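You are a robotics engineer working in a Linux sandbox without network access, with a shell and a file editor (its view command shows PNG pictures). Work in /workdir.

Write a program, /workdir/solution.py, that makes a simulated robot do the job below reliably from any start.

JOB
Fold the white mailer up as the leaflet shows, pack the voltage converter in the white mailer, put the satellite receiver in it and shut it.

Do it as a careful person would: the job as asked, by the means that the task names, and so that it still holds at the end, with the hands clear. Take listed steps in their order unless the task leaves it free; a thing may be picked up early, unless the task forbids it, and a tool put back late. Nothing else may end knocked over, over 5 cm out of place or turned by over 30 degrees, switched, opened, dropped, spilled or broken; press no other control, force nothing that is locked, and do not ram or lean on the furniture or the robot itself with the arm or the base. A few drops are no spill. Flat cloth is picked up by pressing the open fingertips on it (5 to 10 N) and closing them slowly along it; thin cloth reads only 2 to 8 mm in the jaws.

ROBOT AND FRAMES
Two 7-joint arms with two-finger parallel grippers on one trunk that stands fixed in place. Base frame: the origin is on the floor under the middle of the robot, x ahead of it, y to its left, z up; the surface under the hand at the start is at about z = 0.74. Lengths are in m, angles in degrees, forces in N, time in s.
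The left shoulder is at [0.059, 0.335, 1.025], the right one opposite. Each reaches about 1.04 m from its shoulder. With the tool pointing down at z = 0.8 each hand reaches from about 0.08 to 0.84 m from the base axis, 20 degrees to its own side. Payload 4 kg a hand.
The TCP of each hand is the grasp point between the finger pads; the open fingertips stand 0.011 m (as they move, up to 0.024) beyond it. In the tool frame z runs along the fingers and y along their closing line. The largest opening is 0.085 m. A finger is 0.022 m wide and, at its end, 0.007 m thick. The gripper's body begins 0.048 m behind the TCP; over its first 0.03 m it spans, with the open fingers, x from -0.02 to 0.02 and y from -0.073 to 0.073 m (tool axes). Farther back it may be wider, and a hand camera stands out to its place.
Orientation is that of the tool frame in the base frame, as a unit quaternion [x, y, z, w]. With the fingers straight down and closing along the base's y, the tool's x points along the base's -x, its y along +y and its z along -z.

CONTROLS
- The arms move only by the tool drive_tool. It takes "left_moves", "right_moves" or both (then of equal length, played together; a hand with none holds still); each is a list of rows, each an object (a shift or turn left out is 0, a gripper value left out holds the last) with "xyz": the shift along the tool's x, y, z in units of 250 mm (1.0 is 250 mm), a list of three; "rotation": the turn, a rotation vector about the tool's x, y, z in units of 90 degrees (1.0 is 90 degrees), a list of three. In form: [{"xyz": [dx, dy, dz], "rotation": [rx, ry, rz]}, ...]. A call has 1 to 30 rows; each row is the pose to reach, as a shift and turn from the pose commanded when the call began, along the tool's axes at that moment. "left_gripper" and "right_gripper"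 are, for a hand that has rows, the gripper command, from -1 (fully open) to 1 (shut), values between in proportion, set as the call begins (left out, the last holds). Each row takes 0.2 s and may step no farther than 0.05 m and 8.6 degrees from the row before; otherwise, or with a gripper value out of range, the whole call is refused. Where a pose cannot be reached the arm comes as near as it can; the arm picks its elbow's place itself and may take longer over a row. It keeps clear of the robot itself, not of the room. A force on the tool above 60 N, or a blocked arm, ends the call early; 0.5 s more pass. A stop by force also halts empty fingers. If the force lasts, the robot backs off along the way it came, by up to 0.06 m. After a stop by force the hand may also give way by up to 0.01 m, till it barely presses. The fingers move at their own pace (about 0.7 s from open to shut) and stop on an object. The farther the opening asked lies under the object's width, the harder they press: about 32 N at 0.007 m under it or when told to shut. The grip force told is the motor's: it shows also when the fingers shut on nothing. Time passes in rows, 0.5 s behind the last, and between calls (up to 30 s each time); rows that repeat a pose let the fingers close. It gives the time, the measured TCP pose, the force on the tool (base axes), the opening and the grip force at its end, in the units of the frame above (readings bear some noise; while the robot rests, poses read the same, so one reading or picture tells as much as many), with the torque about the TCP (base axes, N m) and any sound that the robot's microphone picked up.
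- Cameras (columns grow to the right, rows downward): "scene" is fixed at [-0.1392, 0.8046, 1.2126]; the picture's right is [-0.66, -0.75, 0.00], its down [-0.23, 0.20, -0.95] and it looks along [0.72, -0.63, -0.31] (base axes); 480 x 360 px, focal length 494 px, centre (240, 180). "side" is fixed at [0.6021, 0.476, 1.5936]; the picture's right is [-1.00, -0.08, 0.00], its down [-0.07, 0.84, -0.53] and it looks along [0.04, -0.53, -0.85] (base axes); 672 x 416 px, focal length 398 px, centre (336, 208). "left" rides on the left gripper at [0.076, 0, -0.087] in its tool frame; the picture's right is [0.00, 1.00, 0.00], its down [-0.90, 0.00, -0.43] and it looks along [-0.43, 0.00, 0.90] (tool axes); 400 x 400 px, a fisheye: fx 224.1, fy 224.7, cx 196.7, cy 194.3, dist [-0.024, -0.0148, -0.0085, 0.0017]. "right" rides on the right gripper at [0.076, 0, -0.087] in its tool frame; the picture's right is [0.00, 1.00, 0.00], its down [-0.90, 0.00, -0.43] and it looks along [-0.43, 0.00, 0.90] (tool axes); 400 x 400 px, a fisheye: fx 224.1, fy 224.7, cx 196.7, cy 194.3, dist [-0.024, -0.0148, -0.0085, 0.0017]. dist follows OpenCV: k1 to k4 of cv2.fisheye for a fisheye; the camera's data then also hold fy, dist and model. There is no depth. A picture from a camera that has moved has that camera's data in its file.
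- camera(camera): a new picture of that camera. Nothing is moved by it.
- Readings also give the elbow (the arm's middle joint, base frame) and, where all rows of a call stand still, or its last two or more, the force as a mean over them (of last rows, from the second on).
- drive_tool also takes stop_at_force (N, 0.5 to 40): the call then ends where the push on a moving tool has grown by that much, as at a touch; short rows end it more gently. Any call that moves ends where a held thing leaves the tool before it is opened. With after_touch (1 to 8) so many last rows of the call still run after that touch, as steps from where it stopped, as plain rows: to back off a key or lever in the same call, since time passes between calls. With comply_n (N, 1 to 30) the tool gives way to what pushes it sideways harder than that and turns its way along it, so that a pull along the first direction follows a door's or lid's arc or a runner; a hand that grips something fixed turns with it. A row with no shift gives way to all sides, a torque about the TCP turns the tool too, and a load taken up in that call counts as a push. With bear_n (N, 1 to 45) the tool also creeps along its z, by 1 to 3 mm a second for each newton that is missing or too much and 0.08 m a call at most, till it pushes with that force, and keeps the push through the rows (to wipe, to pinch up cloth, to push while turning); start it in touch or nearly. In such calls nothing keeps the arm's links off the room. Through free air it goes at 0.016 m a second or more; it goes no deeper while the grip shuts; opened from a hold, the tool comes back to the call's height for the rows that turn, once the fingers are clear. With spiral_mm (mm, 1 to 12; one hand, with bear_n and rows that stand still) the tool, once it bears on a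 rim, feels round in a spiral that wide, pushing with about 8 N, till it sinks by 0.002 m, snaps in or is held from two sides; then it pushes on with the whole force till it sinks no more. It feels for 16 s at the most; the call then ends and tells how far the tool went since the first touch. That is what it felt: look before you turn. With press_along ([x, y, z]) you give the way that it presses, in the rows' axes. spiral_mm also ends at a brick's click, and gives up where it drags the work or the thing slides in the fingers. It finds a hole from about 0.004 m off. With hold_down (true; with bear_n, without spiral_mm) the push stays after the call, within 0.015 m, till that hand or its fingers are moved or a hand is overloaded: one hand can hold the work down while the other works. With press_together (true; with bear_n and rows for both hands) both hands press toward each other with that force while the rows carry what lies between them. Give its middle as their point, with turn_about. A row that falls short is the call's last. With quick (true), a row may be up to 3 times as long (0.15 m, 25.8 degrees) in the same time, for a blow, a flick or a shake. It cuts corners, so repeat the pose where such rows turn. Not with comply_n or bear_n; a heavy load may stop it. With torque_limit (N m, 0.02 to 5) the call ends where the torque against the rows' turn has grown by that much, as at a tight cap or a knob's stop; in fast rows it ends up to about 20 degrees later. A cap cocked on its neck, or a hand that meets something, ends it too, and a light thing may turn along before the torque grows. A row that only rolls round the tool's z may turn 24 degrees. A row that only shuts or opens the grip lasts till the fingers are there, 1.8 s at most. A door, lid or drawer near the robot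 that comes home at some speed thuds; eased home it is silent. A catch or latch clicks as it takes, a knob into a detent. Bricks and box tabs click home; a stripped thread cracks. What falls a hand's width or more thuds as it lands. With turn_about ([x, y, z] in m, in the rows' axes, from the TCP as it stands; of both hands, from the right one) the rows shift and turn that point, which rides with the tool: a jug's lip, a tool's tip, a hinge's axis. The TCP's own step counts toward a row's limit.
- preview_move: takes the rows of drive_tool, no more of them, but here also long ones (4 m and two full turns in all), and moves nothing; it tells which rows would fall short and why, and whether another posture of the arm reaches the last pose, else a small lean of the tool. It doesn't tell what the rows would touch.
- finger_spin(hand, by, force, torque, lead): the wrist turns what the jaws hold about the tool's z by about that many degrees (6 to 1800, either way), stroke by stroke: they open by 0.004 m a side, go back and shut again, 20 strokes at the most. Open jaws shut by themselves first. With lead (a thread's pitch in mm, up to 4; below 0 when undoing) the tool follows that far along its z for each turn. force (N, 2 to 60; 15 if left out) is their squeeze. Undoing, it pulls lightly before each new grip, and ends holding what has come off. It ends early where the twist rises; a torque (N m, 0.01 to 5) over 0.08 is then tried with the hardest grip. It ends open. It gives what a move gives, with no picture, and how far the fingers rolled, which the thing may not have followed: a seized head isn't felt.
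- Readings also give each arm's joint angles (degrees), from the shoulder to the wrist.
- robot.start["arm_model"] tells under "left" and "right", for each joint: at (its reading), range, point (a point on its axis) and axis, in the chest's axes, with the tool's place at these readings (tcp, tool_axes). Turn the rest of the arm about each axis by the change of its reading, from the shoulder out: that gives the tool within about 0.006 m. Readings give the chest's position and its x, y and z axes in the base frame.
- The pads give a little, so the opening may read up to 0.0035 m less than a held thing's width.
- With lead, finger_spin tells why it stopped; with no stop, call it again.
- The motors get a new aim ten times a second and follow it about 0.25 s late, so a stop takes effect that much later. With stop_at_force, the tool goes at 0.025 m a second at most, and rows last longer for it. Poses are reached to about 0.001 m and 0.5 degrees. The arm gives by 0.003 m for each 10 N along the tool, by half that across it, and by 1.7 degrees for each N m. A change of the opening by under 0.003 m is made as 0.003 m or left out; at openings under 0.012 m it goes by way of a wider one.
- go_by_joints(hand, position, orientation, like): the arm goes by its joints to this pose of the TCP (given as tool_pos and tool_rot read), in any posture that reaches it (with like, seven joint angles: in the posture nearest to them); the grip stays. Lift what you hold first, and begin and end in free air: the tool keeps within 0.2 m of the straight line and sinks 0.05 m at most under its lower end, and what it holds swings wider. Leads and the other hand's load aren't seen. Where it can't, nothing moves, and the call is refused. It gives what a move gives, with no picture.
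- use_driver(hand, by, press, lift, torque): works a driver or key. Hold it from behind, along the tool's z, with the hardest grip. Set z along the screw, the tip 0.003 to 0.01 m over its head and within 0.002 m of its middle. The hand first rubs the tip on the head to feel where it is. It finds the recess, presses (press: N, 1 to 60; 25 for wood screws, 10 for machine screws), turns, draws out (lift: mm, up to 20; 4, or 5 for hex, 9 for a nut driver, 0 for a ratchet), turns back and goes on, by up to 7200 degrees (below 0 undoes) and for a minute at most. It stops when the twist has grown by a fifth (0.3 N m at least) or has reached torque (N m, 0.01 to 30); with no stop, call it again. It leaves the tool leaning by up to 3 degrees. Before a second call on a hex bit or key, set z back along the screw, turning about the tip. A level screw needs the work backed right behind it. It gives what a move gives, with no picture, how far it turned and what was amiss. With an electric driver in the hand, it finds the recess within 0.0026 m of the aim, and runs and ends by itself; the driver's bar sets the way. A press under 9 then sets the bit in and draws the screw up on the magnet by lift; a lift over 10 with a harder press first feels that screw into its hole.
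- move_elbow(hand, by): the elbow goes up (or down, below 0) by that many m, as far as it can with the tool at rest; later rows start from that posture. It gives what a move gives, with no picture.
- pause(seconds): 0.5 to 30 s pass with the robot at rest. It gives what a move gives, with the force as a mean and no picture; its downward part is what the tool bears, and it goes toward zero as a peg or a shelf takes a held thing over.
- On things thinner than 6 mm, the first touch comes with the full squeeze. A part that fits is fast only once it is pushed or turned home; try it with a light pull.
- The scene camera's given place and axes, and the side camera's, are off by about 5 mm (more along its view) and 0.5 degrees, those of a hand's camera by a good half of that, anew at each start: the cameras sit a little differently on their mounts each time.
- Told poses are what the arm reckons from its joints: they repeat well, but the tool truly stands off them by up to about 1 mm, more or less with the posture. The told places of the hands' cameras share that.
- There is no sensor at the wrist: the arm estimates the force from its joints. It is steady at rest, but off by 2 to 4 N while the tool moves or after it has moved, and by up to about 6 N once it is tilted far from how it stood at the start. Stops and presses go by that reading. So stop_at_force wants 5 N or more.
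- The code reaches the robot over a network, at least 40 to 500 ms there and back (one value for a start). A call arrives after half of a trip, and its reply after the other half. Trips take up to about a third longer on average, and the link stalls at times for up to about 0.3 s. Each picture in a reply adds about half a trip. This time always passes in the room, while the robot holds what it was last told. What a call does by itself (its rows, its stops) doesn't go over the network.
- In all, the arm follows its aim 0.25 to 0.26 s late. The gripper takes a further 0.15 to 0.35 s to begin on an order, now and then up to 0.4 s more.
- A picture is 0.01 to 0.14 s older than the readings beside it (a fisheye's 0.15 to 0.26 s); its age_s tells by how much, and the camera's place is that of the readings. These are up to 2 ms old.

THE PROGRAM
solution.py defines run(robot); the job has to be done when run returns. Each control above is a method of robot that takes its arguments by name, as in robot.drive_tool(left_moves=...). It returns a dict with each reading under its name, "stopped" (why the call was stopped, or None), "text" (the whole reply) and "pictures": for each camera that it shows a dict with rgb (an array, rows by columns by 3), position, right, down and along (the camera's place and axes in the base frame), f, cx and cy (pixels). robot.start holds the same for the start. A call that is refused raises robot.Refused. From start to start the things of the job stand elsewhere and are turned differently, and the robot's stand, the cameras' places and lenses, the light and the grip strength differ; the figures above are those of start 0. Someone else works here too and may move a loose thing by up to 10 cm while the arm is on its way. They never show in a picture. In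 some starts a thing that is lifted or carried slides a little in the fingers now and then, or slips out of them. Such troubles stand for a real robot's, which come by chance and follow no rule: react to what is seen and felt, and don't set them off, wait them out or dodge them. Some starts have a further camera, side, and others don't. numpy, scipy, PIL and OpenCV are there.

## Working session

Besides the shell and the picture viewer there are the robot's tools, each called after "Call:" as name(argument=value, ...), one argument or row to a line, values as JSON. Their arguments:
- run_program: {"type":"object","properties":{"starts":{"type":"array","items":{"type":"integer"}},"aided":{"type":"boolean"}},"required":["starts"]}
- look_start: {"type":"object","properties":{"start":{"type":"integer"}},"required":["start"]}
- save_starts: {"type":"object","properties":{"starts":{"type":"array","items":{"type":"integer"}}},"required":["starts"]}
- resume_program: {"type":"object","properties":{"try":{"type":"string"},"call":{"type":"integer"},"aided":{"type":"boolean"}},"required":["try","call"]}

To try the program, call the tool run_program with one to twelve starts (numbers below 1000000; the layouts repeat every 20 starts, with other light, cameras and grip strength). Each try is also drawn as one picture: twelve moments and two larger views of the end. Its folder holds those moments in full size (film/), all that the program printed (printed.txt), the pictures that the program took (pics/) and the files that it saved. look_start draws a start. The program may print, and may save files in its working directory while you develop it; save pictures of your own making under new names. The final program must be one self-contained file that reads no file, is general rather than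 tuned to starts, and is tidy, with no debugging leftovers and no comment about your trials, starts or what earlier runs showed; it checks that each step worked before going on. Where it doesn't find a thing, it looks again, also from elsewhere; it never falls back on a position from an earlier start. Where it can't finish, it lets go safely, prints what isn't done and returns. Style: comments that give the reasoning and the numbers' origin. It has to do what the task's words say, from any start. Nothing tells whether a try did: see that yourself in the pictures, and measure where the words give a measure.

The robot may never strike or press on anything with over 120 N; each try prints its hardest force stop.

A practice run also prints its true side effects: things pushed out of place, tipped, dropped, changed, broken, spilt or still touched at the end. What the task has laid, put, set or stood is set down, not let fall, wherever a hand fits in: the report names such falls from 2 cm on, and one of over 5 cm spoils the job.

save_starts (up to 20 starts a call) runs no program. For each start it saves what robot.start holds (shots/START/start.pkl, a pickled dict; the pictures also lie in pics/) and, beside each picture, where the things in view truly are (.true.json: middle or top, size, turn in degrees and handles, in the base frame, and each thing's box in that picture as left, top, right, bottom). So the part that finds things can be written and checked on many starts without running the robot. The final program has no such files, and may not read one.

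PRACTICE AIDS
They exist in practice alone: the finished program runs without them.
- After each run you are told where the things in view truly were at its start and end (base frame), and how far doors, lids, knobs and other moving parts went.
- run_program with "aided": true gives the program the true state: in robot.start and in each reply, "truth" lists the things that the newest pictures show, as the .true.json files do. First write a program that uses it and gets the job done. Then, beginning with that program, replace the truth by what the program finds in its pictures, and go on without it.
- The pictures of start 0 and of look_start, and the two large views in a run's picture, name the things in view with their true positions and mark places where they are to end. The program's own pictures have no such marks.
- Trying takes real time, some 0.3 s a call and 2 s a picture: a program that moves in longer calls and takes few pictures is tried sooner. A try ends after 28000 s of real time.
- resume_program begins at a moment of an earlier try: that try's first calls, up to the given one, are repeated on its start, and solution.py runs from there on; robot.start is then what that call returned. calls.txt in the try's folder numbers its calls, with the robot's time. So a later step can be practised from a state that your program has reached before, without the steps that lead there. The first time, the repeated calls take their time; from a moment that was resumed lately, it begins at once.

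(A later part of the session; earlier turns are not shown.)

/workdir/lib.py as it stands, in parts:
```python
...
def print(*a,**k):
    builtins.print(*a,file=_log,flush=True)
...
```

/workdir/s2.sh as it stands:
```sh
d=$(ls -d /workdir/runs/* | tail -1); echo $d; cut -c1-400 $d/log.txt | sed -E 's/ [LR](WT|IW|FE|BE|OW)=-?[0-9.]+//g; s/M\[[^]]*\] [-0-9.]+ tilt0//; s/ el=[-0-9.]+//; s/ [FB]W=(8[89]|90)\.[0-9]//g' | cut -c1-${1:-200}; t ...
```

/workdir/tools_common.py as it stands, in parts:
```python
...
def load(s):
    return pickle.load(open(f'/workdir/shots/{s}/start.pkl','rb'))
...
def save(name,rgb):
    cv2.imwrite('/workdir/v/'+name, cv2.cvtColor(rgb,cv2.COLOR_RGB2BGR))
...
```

```bash
cd /workdir && for r in 033 035 045 046; do echo "== $r"; awk '/^def run\(/{p=1} p' runs/${r}_start*/solution.py | cut -c1-220; done; f(){ cut -c1-400 runs/$1_start4/log.txt | grep -v '^     >.*\(hardest\|stops so\)' | sed -E 's/M\[[^]]*\] [-0-9.]+ tilt0//; s/ el=[-0-9.]+//; s/ (RLW|LLW|L|TF)=-?[0-3]\.[0-9]//g' | cut -c1-190 | head -$2; }; echo; f 030 22; f 031 8; f 032 8; f 033 8; f 056 36
```

```text
== 033
def run(robot):
    A=Arms(robot); B=Box(0.3690,0.0885,-97.1)
    right_up(A,B,'left')
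    side(A,B,'right')
    A.cam('scene'); A.cam('left'); A.cam('right'); A.cam('side')
== 035
def run(robot):
    A=Arms(robot); B=Box(0.3690,0.0885,-97.1); h='left'
    for w in (0.026,0.030,0.034):
        p,R=A.pose(h); A.move(left=[(p+[0,0,0.002],R)]*2,grip={h:w}); rep(A,B,h,f'{w} w={A.last[h+"_grip_width"]}')
        press(A,h,40); rep(A,B,h,f'{w} w={A.last[h+"_grip_width"]}')
        if ang(A,'back wall')<90.2: break
    side(A,B,'right')
    A.cam('scene'); A.cam('left'); A.cam('right'); A.cam('side')
== 045
def run(robot):
    A=Arms(robot); B=Box(0.3690,0.0885,-97.1)
    h='right'; tip=(0,0,0.024)
    print(drift(A,B))
    T=lambda v,z,f,u=90,o=0:mp(B,h,[u/1000,v/1000,z/1000],tool('front',o,f),tip)
    go=lambda P,**k:A.move(**{h:[T(*q) for q in P]},**k)
    go([(0,20,8),(10,24,20),(25,30,35),(32,32,45)],grip={h:0.016},step=0.008,turn=4); rep(A,B,h,'lean',tip); sounds(A)
    print([k for k in A.last if k!='truth']); print(A.last['text'][:3000])
    go([(38,28,45)]*3,grip={h:0.0105}); rep(A,B,h,f'w={A.last[h+"_grip_width"]}',tip); sounds(A)
    go([(38,10,45)],step=0.003); rep(A,B,h,f'z10',tip); sounds(A)
    go([(38,10,45)]*4,grip={h:0}); rep(A,B,h,f'w={A.last[h+"_grip_width"]}',tip); sounds(A)
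    go([(38,4,45)],step=0.003); rep(A,B,h,f'z4',tip); sounds(A)
    go([(38,4,45,94)],step=0.003); rep(A,B,h,f'out',tip); sounds(A)
    go([(38,4,45,86)],step=0.003); rep(A,B,h,f'in',tip); sounds(A)
    go([(38,4,45,90)]*4,grip={h:0.013}); rep(A,B,h,f'w={A.last[h+"_grip_width"]}',tip); sounds(A)
    go([(34,20,45),(34,20,45),(34,20,45),(25,40,40),(10,80,30)],grip={h:0.03},step=0.01); rep(A,B,h,'off',tip); sounds(A)
    for t in A.last['truth']:
        if 'right' in t['name'] and 'wall' in t['name']: print(t)
    A.cam('left')
    print(drift(A,B))
== 046
def run(robot):
    A=Arms(robot); B=Box(0.3690,0.0885,-97.1)
    h='right'; tip=(0,0,0.024)
    T=lambda v,z,f,u=90,o=0:mp(B,h,[u/1000,v/1000,z/1000],tool('front',o,f),tip)
    go=lambda P,**k:A.move(**{h:[T(*q) for q in P]},**k)
    go([(0,20,8),(10,24,20),(25,30,35),(32,32,45)],grip={h:0.016},step=0.008,turn=4); rep(A,B,h,'lean',tip); sounds(A)
    go([(38,28,45)]*3,grip={h:0.0105}); rep(A,B,h,f'w={A.last[h+"_grip_width"]}',tip); sounds(A)
    go([(38,10,45)],step=0.003); rep(A,B,h,f'z10',tip); sounds(A)
    rise(A,'left',0.05); rise(A,'left',0.02); rep(A,B,h,'released',tip); sounds(A)
    go([(38,4,45)],step=0.003); rep(A,B,h,f'z4',tip); sounds(A)
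    go([(34,20,45),(34,20,45),(34,20,45),(25,40,40),(10,80,30)],grip={h:0.03},step=0.01); rep(A,B,h,'off',tip); sounds(A)
    go([(0,80,10)]*3,grip={h:0}); rep(A,B,h,'over',tip); sounds(A)
    for z in (64,60,56,52):
        go([(0,z,10)],step=0.003); rep(A,B,h,f'z{z}',tip); sounds(A)
    go([(0,80,10)]); rep(A,B,h,'over',tip); sounds(A)
    A.cam('left')
    print(drift(A,B))

travel {'right': 97, 'left': 7} 2.8 [[81.0, 36.0, 28.0, 103.0, -20.0, 44.0, 39.0], [-34.0, 47.0, -54.0, 120.0, 4.0, 26.0, 175.0]]
[4] push lag=6.7 d=-7.0 t=10 oF=47 tip=[30.3, -114.2, -0.2] F=[-0.6, -11.8, 0.8] 
[5] rise lag=6.7 t=15 oF=44 tip=[31.1, -105.4, 28.9] F=[1.5, -10.4, 0.2]  FW=28.5
[7] fold t=22 oF=44 tip=[29.6, -17.6, 36.7] F=[0.6, -3.0, 4.6]  FW=134.8 LFE=-0.8 RFE=-0.8
[8] free t=25 oF=44 tip=[29.9, -93.9, 90.1] F=[0.2, -1.3, -1.8]  FW=68.6 RFE=-1.0 LFE=-1.0
[13] push lag=5.1 d=-4.5 t=34 oF=44 tip=[108.4, 205.0, 0.8] F=[0.1, 7.9, 0.9]  FW=68.6 LFE=-1.0 RFE=-1.0
[15] rise lag=2.7 t=44 oF=44 tip=[108.7, 165.6, 99.8] F=[0.6, 4.4, 2.1]  RLW=6.4 FW=68.6 LFE=-1.0 L=13.2 BW=32.0 RFE=-1.0
[18] fold 100 t=52 oF=45 tip=[114.7, 30.3, 134.4] F=[-1.4, 1.4, 0.9]  FW=68.6 RLW=6.1 BW=95.5 LFE=-1.0 L=8.2 RFE=-1.0
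[19] free t=55 oF=44 tip=[113.5, 172.4, 138.1] F=[-0.6, -1.7, -0.1]  FW=68.6 LFE=-1.0 BW=41.5 RFE=-1.0
[24] fold 146 t=67 oF=43 tip=[114.0, -57.8, 76.0] F=[0.7, 2.4, 3.0]  RLW=9.1 RFE=-1.0 LBE=-2.7 LFE=-1.0 L=13.8 FW=68.6
[25] free t=71 oF=43 tip=[114.4, 126.9, 177.7] F=[-0.4, -0.8, 2.1]  LFE=-1.0 LBE=-1.1 RBE=-1.1 BW=67.1 FW=68.6
drift=[0.3, 0.8],0.33
travel {'right': -92} 72.8 [[-16.0, 36.0, -48.0, 128.0, 20.0, 6.0, 135.0]]
[27] behind t=75 oF=44 tip=[130.2, 84.5, 18.3] F=[0.8, -1.8, 2.9]  RBE=4.7 LFE=-1.0 LBE=-1.1 BW=66.3 RFE=-1.0
[28] 90 t=78 oF=43 tip=[101.7, 32.3, 39.0] F=[8.3, -0.8, 4.4] M[0.369, 0.088, 0.747] -97.0 tilt3 RBE=82.6 LOW=2.5 LFE=-1.0 RFE=-1.0 LBE=-1.1 BW=78.4
[29] top t=80 oF=45 tip=[58.3, 44.3, 32.2] F=[1.5, -1.4, 1.7] M[0.373, 0.089, 0.745] -96.0 tilt2 RBE=153.5 LOW=2.3 BW=56.7 RLW=95.6 LFE=-1.0 RFE=-1.0
[30] free t=83 oF=45 tip=[119.7, 41.8, 93.0] F=[-0.9, -1.0, 1.0]  RLW=47.2 RBE=77.8 LFE=-1.0 RFE=-1.0
travel {'right': -3} 84.5 [[47.0, 24.0, -18.0, 126.0, 28.0, 31.0, 85.0]]
[32] behind t=87 oF=45 tip=[129.7, -82.9, 20.6] F=[1.0, -1.5, 0.6]  RFE=-1.0 LFE=-1.0 FW=68.5 RBE=77.8
[33] 90 t=90 oF=45 tip=[99.8, -29.7, 37.5] F=[2.3, -2.9, 1.7] M[0.373, 0.089, 0.745] -96.0 tilt2 RFE=99.3 LOW=2.2 RBE=77.8 LFE=-1.0 FW=83.2 RLW=47.2
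[34] top t=92 oF=45 tip=[58.5, -41.5, 32.5] F=[0.4, -0.3, 0.7]  RFE=163.9 FW=58.6 LFE=-1.0 RBE=77.8 BW=60.6
[35] free t=95 oF=45 tip=[119.8, -40.7, 93.0] F=[-2.5, -0.1, -2.0]  RFE=83.8 LFE=-1.0 RBE=77.8 RLW=47.2 FW=57.5
travel {'left': 0} 73.2 [[-38.0, 52.0, -65.0, 125.0, 27.0, 24.0, 150.0]]
travel {'right': -96} 79.1 [[3.0, 28.0, -25.0, 138.0, 24.0, -15.0, 130.0]]
[6] behind t=82 oF=45 tip=[131.0, 83.0, 17.8] F=[-0.2, -1.5, 2.0]  RBE=7.4 BW=68.0 FW=68.6 LBE=-1.1 LFE=-1.0
[7] 90 t=84 oF=45 tip=[98.1, 24.0, 33.6] F=[-0.8, -1.3, 1.3]  RBE=92.3 BW=81.4 FW=68.6 RFE=-1.0 LBE=-1.1 LFE=-1.0
[8] top t=86 oF=45 tip=[54.2, 51.7, 28.2] F=[0.6, -3.2, 1.5]  RBE=168.7 BW=55.1 FW=68.6 LFE=-1.0 LBE=-1.1 RFE=-1.0
[9] free t=90 oF=45 tip=[119.5, 34.4, 89.7] F=[-2.2, -1.7, 0.9]  FW=68.6 BW=55.1 RBE=86.1 LFE=-1.0 LBE=-1.1 RFE=-1.0
travel {'right': 2} 91.3 [[79.0, 23.0, 20.0, 128.0, 2.0, 26.0, 112.0]]
[11] behind t=94 oF=45 tip=[130.1, -84.6, 19.4] F=[0.4, -2.1, 0.4]  RFE=-1.0 FW=68.6 BW=55.1 LFE=-1.0 LBE=-1.1 RBE=86.1
travel {'left': 8} 111.2 [[-56.0, 55.0, -68.0, 124.0, 47.0, 24.0, 155.0]]
[2] 90 t=117 oF=45 tip=[-99.3, 26.4, 34.4] F=[-2.2, 1.5, 1.7]  LBE=90.2 RBE=86.1 RFE=88.4 BW=69.8 FW=57.9 LFE=-1.0
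[3] top t=119 oF=45 tip=[-54.1, 54.3, 28.3] F=[-0.1, -1.3, 0.2]  LBE=169.6 BW=52.7 RFE=88.4 RBE=86.1 FW=57.9 LFE=-1.0
[4] free t=121 oF=45 tip=[-118.8, 28.9, 90.0] F=[1.4, 0.8, 0.1]  RFE=88.4 RBE=86.1 FW=57.9 BW=52.6 LBE=86.2 LFE=-1.0
travel {'left': -3} 122.4 [[-22.0, 29.0, -59.0, 133.0, 34.0, 42.0, 124.0]]
[6] 90 t=127 oF=45 tip=[-99.3, -24.4, 33.8] F=[-2.5, -0.8, 0.7]  LFE=100.7 RFE=88.4 FW=83.6 RBE=86.1 LBE=86.2 BW=52.6
[7] top t=129 oF=45 tip=[-55.1, -49.6, 29.7] F=[0.9, 2.0, 2.0]  LFE=169.3 FW=58.2 RFE=88.4 RBE=86.1 BW=52.6 LBE=86.2
[8] free t=131 oF=46 tip=[-118.9, -27.6, 90.3] F=[1.1, -1.0, 1.1]  RFE=88.4 RBE=86.1 FW=57.9 BW=52.6 LFE=86.5 LBE=86.2
travel {'left': 1} 138.8 [[16.0, 26.0, -12.0, 120.0, 8.0, 36.0, 64.0]]
[2] touch t=140 oF=2 tip=[-90.9, 4.1, 60.7] F=[1.6, -0.3, 9.7]  LBE=86.7 LFE=87.3 BW=57.3 FW=63.2 RFE=88.4
[3] w=0.058 t=142 oF=2 tip=[-91.4, 1.4, 49.7] F=[2.0, -0.6, 5.6]  LBE=85.8 LFE=86.6 BW=79.7 FW=81.5
[4] w=0.0208 t=143 oF=2 tip=[-91.4, 0.6, 43.3] F=[1.0, -0.1, 10.8]  LFE=86.3 LBE=85.5 FW=92.5 BW=92.5
[5] shift t=144 oF=2 tip=[-76.4, 0.6, 43.2] F=[-1.0, 0.8, 7.3]  LFE=105.3 LBE=103.5 FW=92.1 BW=92.5
[6] held w=0.0268 t=146 oF=2 tip=[-74.7, 3.9, 39.4] F=[0.3, -2.4, 38.7]  LFE=106.5 LBE=104.9 FW=92.6 BW=92.6
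travel {'right': 1} 147.5 [[36.0, 28.0, 4.0, 127.0, -6.0, 25.0, 147.0]]
[8] push lag=5.1 d=-5.5 t=150 oF=39 tip=[218.6, 0.1, -0.0] F=[7.2, -0.8, 6.8]  LFE=106.6 LBE=105.0 FW=92.6 BW=92.6
[1] press drift=[-0.4, -0.0],0.06 t=239 oF=2 tip=[89.9, -0.1, 30.0] F=[3.6, -4.9, 21.5]  RWT=87.2 RIW=93.3 ROW=89.8 RFE=89.5 RBE=89.5 FW=88.1 BW=89.7 LFE=84.8 LBE=84.7
travel {'left': -7} 240.2 [[-30.0, 49.0, -56.0, 112.0, 52.0, 48.0, 126.0]]
[3] push lag=5.0 d=-5.5 t=244 oF=22 tip=[-218.5, 0.1, 1.2] F=[-5.9, -2.3, 1.8]  RWT=87.2 LIW=0.6 RIW=93.3 ROW=90.0 RFE=89.5 LWT=0.6 RBE=89.5 LBE=84.7 LFE=84.8 FW=88.1 BW=89.7
[4] rise16 lag=4.6 t=247 oF=20 tip=[-216.0, -0.1, 17.0] F=[-6.1, -3.0, 0.6]  RWT=87.2 RIW=93.3 ROW=90.0 LIW=8.1 RFE=89.5 RBE=89.5 LWT=8.1 LBE=84.7 LFE=84.8 FW=88.1 BW=89.7
[5] rise lag=2.8 t=250 oF=19 tip=[-201.1, 0.1, 48.4] F=[-4.1, -0.9, 2.3]  RWT=87.2 RIW=93.3 ROW=90.0 RFE=89.5 LIW=15.0 RBE=89.5 LWT=24.2 LOW=4.3 LFE=84.8 LBE=84.7 FW=88.1
[7] ready t=253 oF=20 tip=[-226.6, 0.7, 4.1] F=[0.0, 1.0, 1.9]  RWT=87.2 RIW=93.3 LIW=1.0 ROW=89.9 RFE=89.5 RBE=89.5 LWT=8.2 FW=88.1 BW=89.7 LBE=84.7 LFE=84.8
[8] 14 drift=[0.5, -0.0],-0.06 t=254 oF=20 tip=[-210.2, -0.0, 22.3] F=[-10.6, -2.7, 3.9]  RWT=87.2 RIW=93.3 ROW=90.0 LIW=9.6 RFE=89.5 RBE=89.5 LWT=18.2 LFE=84.8 LBE=84.7 FW=88.1 BW=89.7
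[9] 26 drift=[0.4, -0.0],-0.08 t=256 oF=20 tip=[-193.7, 0.4, 42.5] F=[-0.2, 0.5, 0.3]  RWT=87.2 RIW=93.3 ROW=89.9 LIW=13.3 RFE=89.5 RBE=89.5 LWT=28.6 LOW=8.4 LFE=84.8 LBE=84.7 FW=88.1
[10] 40 drift=[0.1, -0.0],-0.04 t=257 oF=19 tip=[-176.0, 0.2, 64.1] F=[-1.1, -0.6, 1.0]  RWT=87.2 RIW=93.3 ROW=90.0 RFE=89.5 LIW=12.7 RBE=89.5 LWT=31.3 LOW=20.7 LFE=84.8 LBE=84.7 FW=88.1
[11] 55 drift=[0.1, -0.0],-0.04 t=258 oF=18 tip=[-152.8, -0.7, 82.9] F=[-1.0, 0.7, 1.8]  RWT=87.2 RIW=93.3 ROW=89.9 RFE=89.5 LIW=10.5 RBE=89.5 LWT=29.2 LOW=38.1 LFE=84.8 LBE=84.7 FW=88.1
[12] 70 drift=[0.1, -0.0],-0.04 t=260 oF=19 tip=[-128.2, 0.2, 94.6] F=[-0.9, -1.7, 2.4]  RWT=87.2 RIW=93.3 ROW=89.9 RFE=89.5 LIW=8.0 RBE=89.5 LWT=25.1 LOW=56.7 LFE=85.7 LBE=86.8 FW=88.1
[13] 150 t=263 oF=20 tip=[-52.7, -0.4, 85.5] F=[-0.3, 0.7, 3.5]  RWT=87.2 RIW=93.2 ROW=89.8 RFE=89.5 RBE=89.5 LIW=11.8 LWT=52.8 LOW=90.4 FW=88.1 LFE=90.0
[14] back t=268 oF=19 tip=[-164.8, -0.2, 135.1] F=[0.1, 1.8, -0.9]  RWT=87.2 RIW=93.2 ROW=89.8 RFE=89.5 RBE=89.5 LIW=1.4 FW=88.1 BW=89.7 LWT=23.9 LOW=45.8
drift=[-0.1, 0.8],-0.23
[16] 170 t=274 oF=16 tip=[-52.2, 0.2, 74.3] F=[0.9, -0.2, 3.1]  RWT=87.2 LWT=67.9 RIW=93.2 ROW=89.7 LIW=11.2 RFE=89.5 RBE=89.5 LOW=89.9 LFE=89.5 LBE=89.5 FW=88.1
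[17] 220 t=276 oF=16 tip=[-48.0, 0.5, 34.7] F=[0.8, 2.8, 4.5]  RWT=87.2 LIW=26.9 LWT=99.5 RIW=93.2 ROW=89.7 LOW=90.4 RFE=89.5 RBE=89.5 LFE=89.9 LBE=89.9 FW=88.1
[18] w=0.0355 t=278 oF=16 tip=[-61.4, -0.1, 26.1] F=[2.4, 0.3, 2.7]  RWT=87.2 LIW=46.6 LWT=99.2 RIW=93.2 ROW=89.7 LOW=90.3 RFE=89.5 LFE=89.8 RBE=89.5 LBE=89.8 FW=88.1
[19] w=0.024 t=279 oF=16 tip=[-73.0, 0.4, 20.2] F=[4.3, 1.0, 5.6]  RWT=87.2 LIW=62.7 LOW=89.1 RIW=93.2 LWT=98.0 ROW=89.6 LFE=89.4 RFE=89.5 LBE=89.4 RBE=89.5 FW=88.1
[20] w=0.0208 t=280 oF=14 tip=[-79.8, 0.6, 20.4] F=[6.4, -1.9, 13.1]  RWT=87.2 LIW=77.6 LOW=88.9 RIW=93.2 LWT=87.4 ROW=89.6 LFE=89.4 RFE=89.5 LBE=89.4 RBE=89.5 FW=88.1
[21] w=0.0208 t=281 oF=13 tip=[-80.4, 0.6, 20.5] F=[6.2, -2.0, 13.4]  RWT=87.2 LIW=78.6 LOW=88.9 RIW=93.2 LWT=86.7 ROW=89.6 LFE=89.4 RFE=89.5 LBE=89.4 RBE=89.5 FW=88.1
drift=[-0.8, 0.7],-0.31 {'b~': np.float64(88.5), 'f': 88.1}
[22] lean w=0.0173 {'b~': np.float64(88.0), 'b': 89.7} t=285 oF=13 tip=[-89.0, 35.9, 26.9] F=[2.2, -4.8, 9.8]  RWT=87.2 LIW=98.5 LOW=90.3 RIW=93.2 ROW=89.6 LWT=72.7 LBE=89.8 RFE=89.5 RBE=89.
[23] w=0.0096 t=287 oF=12 tip=[-91.1, 35.1, 25.8] F=[-1.5, -4.8, 7.4]  LIW=105.8 RWT=87.3 LOW=90.1 RIW=93.2 ROW=89.6 LWT=74.4 LBE=89.6 RFE=89.5 RBE=89.5 LFE=89.6 BW=89.7
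[24] z16 w=0.0096 {'b~': np.float64(88.0), 'b': 89.7} t=288 oF=11 tip=[-91.0, 35.1, 25.7] F=[-1.9, -9.4, 22.5]  LIW=105.3 RWT=87.3 LOW=90.1 RIW=93.2 ROW=89.6 LWT=74.9 LBE=89.6 RFE=89.5 RBE=8
[25] z12 w=0.0096 {'b~': np.float64(88.0), 'b': 89.7} t=289 oF=13 tip=[-91.0, 35.1, 25.0] F=[-2.3, -10.8, 28.3]  LIW=100.6 RWT=87.3 LOW=90.2 RIW=93.2 ROW=89.6 LWT=79.8 LBE=89.7 RFE=89.5 RBE=
     > heard: click, click
[26] z9 w=0.01 {'b~': np.float64(83.5), 'b': 89.7} t=290 oF=13 tip=[-91.1, 35.7, 23.3] F=[-3.2, -12.2, 31.5]  LIW=100.3 LOW=90.3 RWT=87.3 RIW=93.2 ROW=89.6 LBE=89.8 LWT=80.1 RFE=89.5 RBE=89.
[27] z6 w=0.01 {'b~': np.float64(83.5), 'b': 89.7} t=291 oF=13 tip=[-91.0, 35.8, 22.8] F=[-4.6, -12.5, 36.0]  LIW=99.5 LOW=90.3 RWT=87.3 RIW=93.2 ROW=89.6 LBE=89.8 LWT=80.9 RFE=89.5 RBE=89.5
[28] z4 w=0.01 {'b~': np.float64(83.5), 'b': 89.7} t=291 oF=10 tip=[-90.9, 36.0, 22.7] F=[-4.7, -13.0, 38.6]  LIW=98.1 LOW=90.3 RWT=87.3 RIW=93.2 ROW=89.6 LBE=89.8 LWT=82.3 RFE=89.5 RBE=89.5
[29] z2 w=0.01 {'b~': np.float64(83.5), 'b': 89.7} t=292 oF=10 tip=[-90.8, 35.9, 21.9] F=[-5.0, -13.7, 42.9]  LIW=94.1 LOW=90.3 RWT=87.2 RIW=93.2 ROW=89.6 LBE=89.8 LWT=86.3 RFE=89.5 RBE=89.5
[30] z0 w=0.01 {'b~': np.float64(83.5), 'b': 89.7} t=293 oF=10 tip=[-90.8, 36.0, 21.5] F=[-5.3, -14.7, 47.5]  LIW=90.1 LOW=90.3 RWT=87.2 RIW=93.2 ROW=89.6 LBE=89.8 LWT=90.4 RFE=89.5 RBE=89.5
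[31] wait t=296 oF=10 tip=[-90.9, 36.1, 21.1] F=[-5.0, -14.2, 46.7]  LIW=86.4 LOW=90.3 RWT=87.2 RIW=93.2 ROW=89.6 LBE=89.8 LWT=94.1 RFE=89.5 RBE=89.5 LFE=89.8 BW=89.7
[32] z22 t=297 oF=14 tip=[-90.9, 35.3, 21.2] F=[-0.5, -4.6, 2.4]  LIW=86.3 LOW=89.9 RWT=87.3 RIW=93.2 ROW=89.6 LBE=89.5 LWT=94.2 RFE=89.5 RBE=89.5 LFE=89.5 BW=89.7
[33] open t=299 oF=11 tip=[-90.6, 37.2, 26.1] F=[0.9, -0.2, 0.8]  RWT=87.3 RIW=93.2 ROW=89.6 LIW=86.4 LBE=89.5 LOW=89.5 LWT=92.9 RFE=89.5 RBE=89.5 LFE=89.5 BW=89.7
drift=[-0.8, 4.3],-0.90
```

```bash
cd /workdir && cat > t17.py <<'E'
from tools_common import *
ims=[]
for s in (0,2,3,5,8,9,13,16,17,19):
    st=load(s)
    for c in ('left','right'):
        im=cv2.GaussianBlur(st['pictures'][c]['rgb'].astype(np.float32),(0,0),0.8)
        R,G,B=im[...,0],im[...,1],im[...,2]
        r=np.log((B+4)/(R+4)); ok=(R>50); ok[240:]=0; ok[:40]=0
        h,e=np.histogram(r[ok],60,(-1.5,0.3)); k=np.percentile(r[ok],35)
        print(s,c,round(k,2),round(float(np.median(R[ok&(abs(r-k)<0.1)]))),np.round(np.percentile(r[ok],[5,20,50,70,90,97]),2))
        v=cv2.applyColorMap(np.clip((r-k+0.3)/1.2*255,0,255).astype(np.uint8),cv2.COLORMAP_JET)[...,::-1].copy(); v[R<25]=0
        ims.append(cv2.resize(v[:300],(320,240)))
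save('chroma.png',np.vstack([np.hstack(ims[i:i+4]) for i in range(0,20,4)]))
E
python t17.py
```

```text
0 left -0.67 208 [-0.99 -0.71 -0.61 -0.4  -0.04 -0.  ]
0 right -0.74 154 [-1.21 -0.84 -0.66 -0.57 -0.19 -0.15]
2 left -0.77 131 [-0.88 -0.83 -0.39 -0.33 -0.28 -0.26]
2 right -0.8 149 [-1.13 -1.06 -0.69 -0.61 -0.23 -0.15]
3 left -0.74 153 [-0.86 -0.79 -0.37 -0.3  -0.24 -0.23]
3 right -0.83 108 [-1.23 -1.11 -0.74 -0.64 -0.24 -0.19]
5 left -0.85 173 [-0.94 -0.89 -0.48 -0.39 -0.33 -0.3 ]
5 right -0.77 137 [-1.33 -1.06 -0.68 -0.62 -0.27 -0.2 ]
8 left -0.67 199 [-0.96 -0.72 -0.61 -0.33 -0.08 -0.04]
8 right -0.64 160 [-1.14 -0.92 -0.56 -0.43 -0.04  0.01]
9 left -0.61 194 [-0.75 -0.65 -0.56 -0.34  0.01  0.03]
9 right -0.67 166 [-1.14 -0.81 -0.59 -0.49 -0.1  -0.04]
13 left -0.62 151 [-0.73 -0.66 -0.49 -0.19 -0.16 -0.15]
13 right -0.73 171 [-1.16 -0.84 -0.64 -0.57 -0.21 -0.14]
16 left -0.65 160 [-0.8  -0.71 -0.56 -0.2  -0.14 -0.12]
16 right -0.79 168 [-1.28 -1.06 -0.68 -0.54 -0.18 -0.11]
17 left -0.64 182 [-0.77 -0.69 -0.59 -0.21 -0.11 -0.08]
17 right -0.63 130 [-1.07 -0.76 -0.56 -0.31 -0.09 -0.08]
19 left -0.78 155 [-0.88 -0.82 -0.71 -0.35 -0.32 -0.3 ]
19 right -0.8 135 [-1.17 -1.07 -0.69 -0.5  -0.25 -0.22]
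```

View /workdir/v/chroma.png

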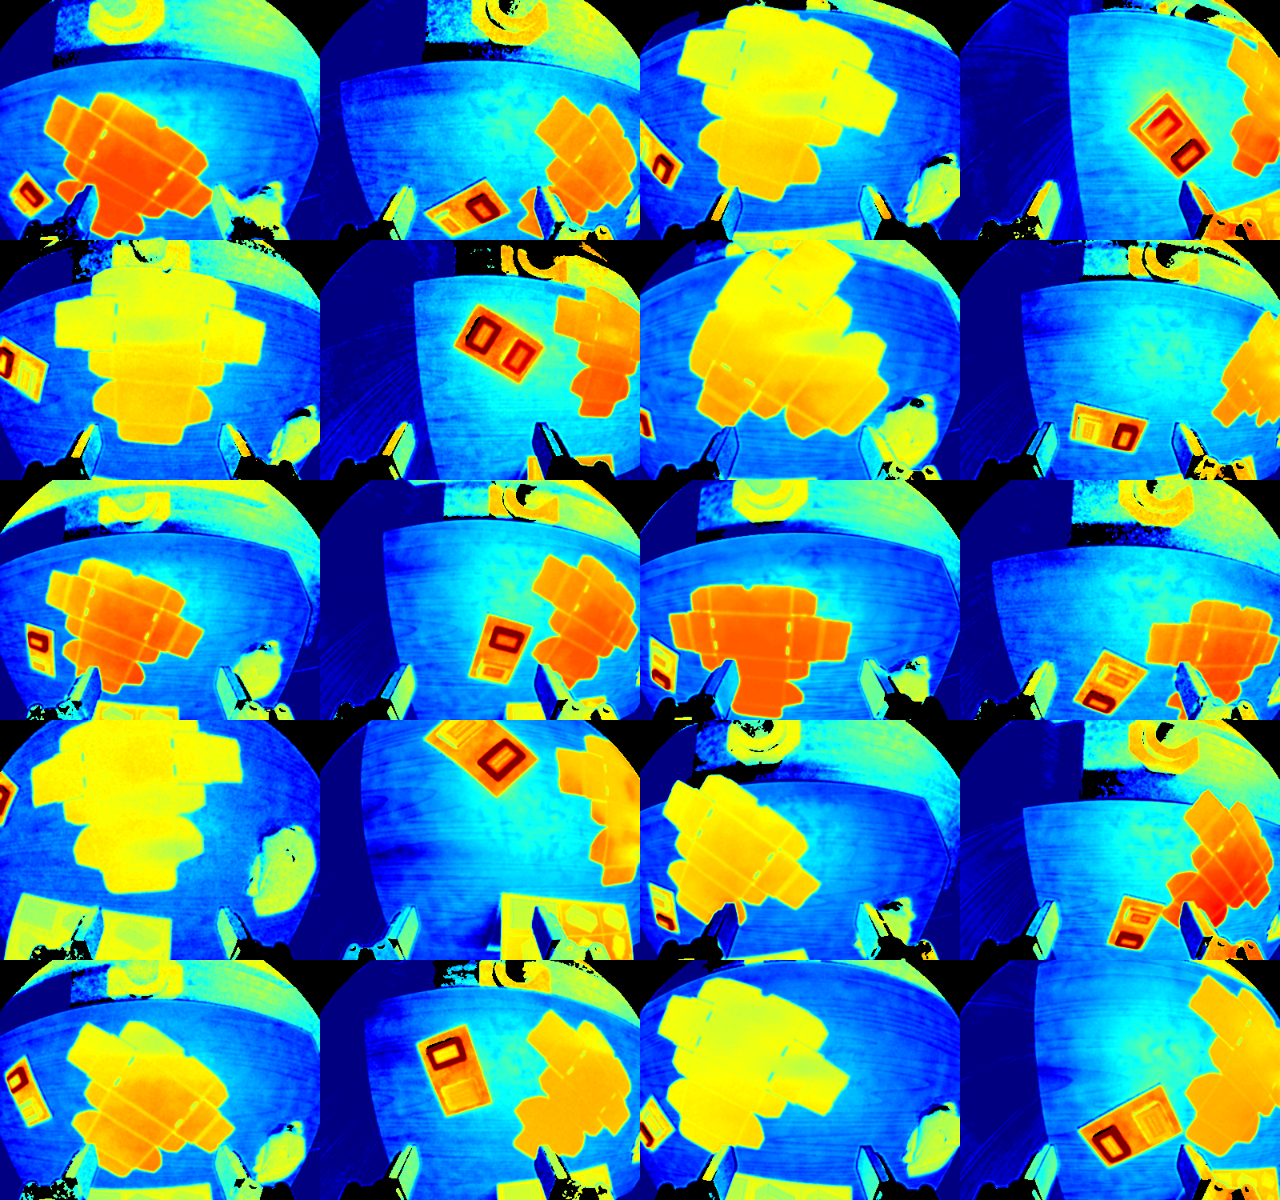

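```bash
cd /workdir && f(){ cut -c1-400 runs/$1_start4/log.txt | grep -v '^     >.*\(hardest\|stops so\)' | sed -E 's/M\[[^]]*\] [-0-9.]+ tilt0//; s/ el=[-0-9.]+//; s/ (RLW|LLW|L|TF)=-?[0-3]\.[0-9]//g; s/np.float64//g' | cut -c1-230 | sed -n "$2"; }; f 052 5,14p; f 053 1,12p;  awk '/^def run\(/{p=1} p' runs/050_start4/solution.py | head -20; f 050 1,12p
```

```text
[3] w=0.0092 t=202 oF=0 tip=[89.9, 36.7, 26.7] F=[-1.5, -4.2, -1.9]  RIW=113.0 ROW=90.0 RWT=67.0 RFE=89.6 LFE=86.5 LBE=86.1 BW=81.4 FW=81.3
[4] z12 t=203 oF=-0 tip=[89.6, 37.2, 24.5] F=[0.7, -7.5, 26.3]  RIW=112.9 ROW=90.0 RWT=67.0 RFE=89.6 LFE=86.5 LBE=86.1 BW=81.4 FW=81.4
[5] w=0.0112 t=206 oF=0 tip=[89.6, 37.3, 24.6] F=[-0.4, -5.0, 0.1]  RIW=113.7 ROW=90.0 RWT=63.9 RFE=89.7 LFE=86.5 LBE=86.1 BW=80.9 FW=80.9
[7] h0.052 {'b~': (81.0), 'b': 81.1, 'f': 81.1} t=209 oF=0 tip=[-87.8, 5.2, 52.1] F=[-1.0, -1.0, 3.4]  RIW=114.0 ROW=90.0 RWT=63.7 LBE=86.1 LFE=86.4 RFE=89.6 BW=81.1 FW=81.1
[8] h0.05 {'b~': (81.0), 'b': 81.2, 'f': 81.1} t=209 oF=0 tip=[-87.9, 5.2, 51.8] F=[-1.0, -1.9, 7.0]  RIW=114.0 ROW=90.0 RWT=63.7 LBE=86.1 LFE=86.4 RFE=89.6 BW=81.2 FW=81.1
[9] h0.048 {'b~': (82.0), 'b': 82.2, 'f': 81.3} t=210 oF=0 tip=[-88.1, 5.2, 51.2] F=[-0.8, -2.3, 10.2]  RIW=114.0 ROW=90.0 RWT=63.8 LBE=86.1 LFE=86.3 RFE=89.6 BW=82.2 FW=81.3
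[10] h0.046 {'b~': (84.6), 'b': 84.5, 'f': 83.3} t=211 oF=0 tip=[-87.8, 6.6, 49.8] F=[-1.2, -0.5, 10.1]  RIW=114.0 ROW=90.0 RWT=63.9 LBE=86.3 LFE=86.5 RFE=89.6 BW=84.5 FW=83.3
[11] h0.044 {'b~': (88.1), 'b': 88.0} t=212 oF=0 tip=[-87.7, 7.0, 47.3] F=[-1.3, 0.1, 8.9]  RIW=113.9 ROW=90.1 RWT=64.0 LBE=86.6 LFE=86.8 RFE=89.6 BW=88.0
[12] h0.042 {'b~': (89.7), 'b': 89.9} t=213 oF=0 tip=[-87.4, 7.0, 45.7] F=[-1.6, -0.0, 9.4]  RIW=113.9 ROW=90.1 RWT=64.0 LBE=86.9 LFE=87.0 RFE=89.6 BW=89.9
[13] z7 t=214 oF=9 tip=[89.3, 35.6, 20.8] F=[3.4, -9.6, 34.9]  RIW=107.2 ROW=89.7 RWT=70.4 LBE=86.9 LFE=87.1 RFE=89.5 BW=90.1
[1] unload t=214 oF=8 tip=[90.2, 36.4, 28.0] F=[-2.9, -4.5, -1.1] M[0.368, 0.088, 0.743] -98.0 tilt1 RIW=114.5 ROW=90.1 RWT=64.4 LBE=87.5 LFE=87.7 RFE=89.7 LOW=1.1 BW=89.0
[2] w=0.0092 t=215 oF=8 tip=[91.0, 37.4, 24.7] F=[-3.3, -4.1, 3.2]  RIW=114.2 ROW=90.2 RWT=65.7 LBE=86.8 LFE=87.0 RFE=89.7 LOW=0.8 BW=89.1
[3] z16 w=0.0092 {'b~': (89.6), 'b': 89.1} t=216 oF=7 tip=[90.9, 37.4, 24.6] F=[-1.0, -7.6, 21.3]  RIW=114.1 ROW=90.2 RWT=65.8 LBE=86.7 LFE=87.0 RFE=89.7 LOW=0.8 BW=89.1
[4] z12 w=0.0092 {'b~': (89.6), 'b': 89.1, 'f': 87.3} t=217 oF=8 tip=[90.9, 37.5, 24.5] F=[-0.2, -9.2, 27.4]  RIW=113.4 ROW=90.1 RWT=66.6 LBE=86.7 LFE=86.9 RFE=89.6 LOW=0.8 BW=89.1 FW=87.3
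[5] z9 w=0.0092 {'b~': (89.6), 'b': 89.2, 'f': 87.3} t=218 oF=8 tip=[90.9, 37.7, 24.2] F=[0.4, -10.3, 34.1]  RIW=111.0 ROW=90.0 RWT=69.0 LBE=86.7 LFE=86.9 RFE=89.5 LOW=0.8 BW=89.2 FW=87.3
[6] z6 w=0.0096 {'b~': (89.6), 'b': 89.4, 'f': 87.3} t=219 oF=8 tip=[91.0, 37.8, 22.7] F=[0.8, -11.3, 39.4]  RIW=99.8 ROW=89.7 RWT=80.5 LBE=86.7 LFE=86.9 RFE=89.5 LOW=0.8 BW=89.4 FW=87.3
     > heard: click, click
[7] z4 w=0.0096 {'b~': (89.6), 'b': 89.4, 'f': 87.4} t=220 oF=7 tip=[90.9, 37.9, 22.4] F=[1.0, -10.1, 40.3]  RIW=99.1 ROW=89.7 RWT=81.3 LBE=86.7 LFE=86.9 RFE=89.5 LOW=0.8 BW=89.4 FW=87.4
[8] z2 w=0.0096 {'b~': (90.1), 'b': 89.5, 'f': 87.5} t=221 oF=6 tip=[90.8, 38.0, 22.3] F=[1.2, -11.7, 45.1]  RIW=97.0 ROW=89.6 RWT=83.4 LBE=86.6 LFE=86.9 RFE=89.5 LOW=0.8 BW=89.5 FW=87.5
[9] wait t=223 oF=7 tip=[91.0, 37.9, 21.3] F=[2.3, -10.5, 44.6]  RIW=92.4 ROW=89.6 RWT=88.0 LBE=86.6 LFE=86.8 RFE=89.5 LOW=0.8 BW=89.6 FW=87.6
[10] z22 t=225 oF=7 tip=[91.0, 37.8, 21.7] F=[-2.0, -3.9, -0.1]  RIW=92.0 ROW=89.6 RWT=88.5 LBE=86.5 LFE=86.7 RFE=89.5 LOW=0.8 BW=89.7
[11] open t=226 oF=7 tip=[91.4, 36.9, 25.9] F=[0.4, -3.3, 0.0]  RIW=92.1 ROW=89.5 RWT=87.3 LBE=85.6 LFE=85.7 RFE=89.5 LOW=0.8 BW=89.7
def run(robot):
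    A=Arms(robot); B=Box(0.3690,0.0885,-97.1)
    g,h='left','right'
    rise(A,h,0.12)
    A.move(right=[mp(B,h,[0.16,0,0.14],tool('front',10),(0,0,0.024))])
    travel(A,**{g:mp(B,g,[0.04,0,0.12],tool('front',10),(0,-0.0075,0.024))},grip={g:0})
    hold_floor(A,B,g,0.04,0,10)
    side_up(A,B,h)
    rise(A,g,0.09)
    B=finebox(A.last['truth'])
    u=0.09
    def T(z,w,f=0,v=0): return mp(B,g,[u,v,z],tool('in',fwd=f),(0,0,tip_z(w)))
    w=0.085
    travel(A,**{g:T(0.09,w,v=0.002)},grip={g:w})
    A.move(left=[T(0.07,w,v=0.002),T(0.062,w,v=0.002),T(0.057,w,v=0.002)],step=0.01); rep(A,B,g,'touch',(0,0,tip_z(w)))
    w=0.06
    A.move(left=[T(0.057,w)]*3,grip={g:w}); rep(A,B,g,f'w={A.last[g+"_grip_width"]}',(0,0,tip_z(w)))
    w=0.04
    A.move(left=[T(0.055,w)]*3,grip={g:w}); rep(A,B,g,f'w={A.last[g+"_grip_width"]}',(0,0,tip_z(w)))
    w=0.02; z=0.05; v=0
travel {'left': 0} 136.3 [[-18.0, 34.0, -61.0, 116.0, 30.0, 44.0, 128.0]]
travel {'right': 0} 141.3 [[36.0, 28.0, 4.0, 127.0, -7.0, 25.0, 147.0]]
[7] push lag=4.6 d=-5.5 t=145 oF=47 tip=[218.1, 0.2, 0.2] F=[9.1, -0.7, 4.1]  LFE=86.5 LBE=86.2 FW=57.9 BW=52.7 RFE=88.4 RBE=86.1
[8] rise16 lag=5.0 t=148 oF=47 tip=[216.0, -0.1, 15.4] F=[6.8, -0.6, 1.8]  RIW=7.3 LFE=86.5 RWT=7.0 LBE=86.2 FW=57.9 BW=52.7 RFE=88.4 RBE=86.1
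[9] rise lag=2.2 t=152 oF=47 tip=[200.1, -0.4, 45.8] F=[2.0, -2.3, 0.6]  RIW=23.9 LFE=86.5 LBE=86.2 FW=57.9 BW=52.7 RWT=20.6 ROW=1.1 RFE=88.4 RBE=86.1
[11] 70 t=158 oF=46 tip=[132.7, 0.1, 102.7] F=[1.6, -2.5, 0.6]  RIW=21.9 RWT=17.1 LFE=86.5 LBE=86.2 FW=57.9 BW=52.7 ROW=55.2 RFE=88.4 RBE=86.1
[12] 150 t=162 oF=46 tip=[53.0, 1.1, 85.7] F=[0.3, -1.2, 5.4]  RIW=25.4 RWT=21.3 ROW=100.8 LFE=86.5 LBE=86.2 FW=57.9 BW=52.7 RFE=109.7 RBE=107.8
[13] back t=165 oF=47 tip=[150.2, -0.2, 87.7] F=[-1.0, -2.5, 1.1]  RIW=12.3 RWT=9.0 LFE=86.5 LBE=86.2 FW=57.9 BW=52.7 ROW=54.8 RFE=88.4 RBE=86.1
travel {'left': -90} 168.0 [[22.0, 25.0, -4.0, 120.0, 3.0, 35.0, 69.0]]
[16] touch t=169 oF=1 tip=[-90.1, 3.1, 61.0] F=[0.8, 1.3, 10.6]  RIW=12.1 LBE=86.4 LFE=86.5 RWT=8.8 ROW=55.0 RFE=88.4 RBE=86.1 BW=58.0 FW=61.9
[17] w=0.0616 t=171 oF=1 tip=[-90.7, 0.3, 59.6] F=[1.2, 0.6, 6.5]  RIW=12.1 LFE=85.8 LBE=85.6 RWT=8.8 ROW=55.0 RFE=88.4 RBE=86.1 BW=70.0
[18] w=0.0391 t=173 oF=1 tip=[-90.8, 0.4, 56.8] F=[1.3, 0.4, 5.9]  RIW=12.1 LBE=85.5 LFE=85.5 RWT=8.8 ROW=55.0 RFE=88.4 RBE=86.1 BW=77.8
```

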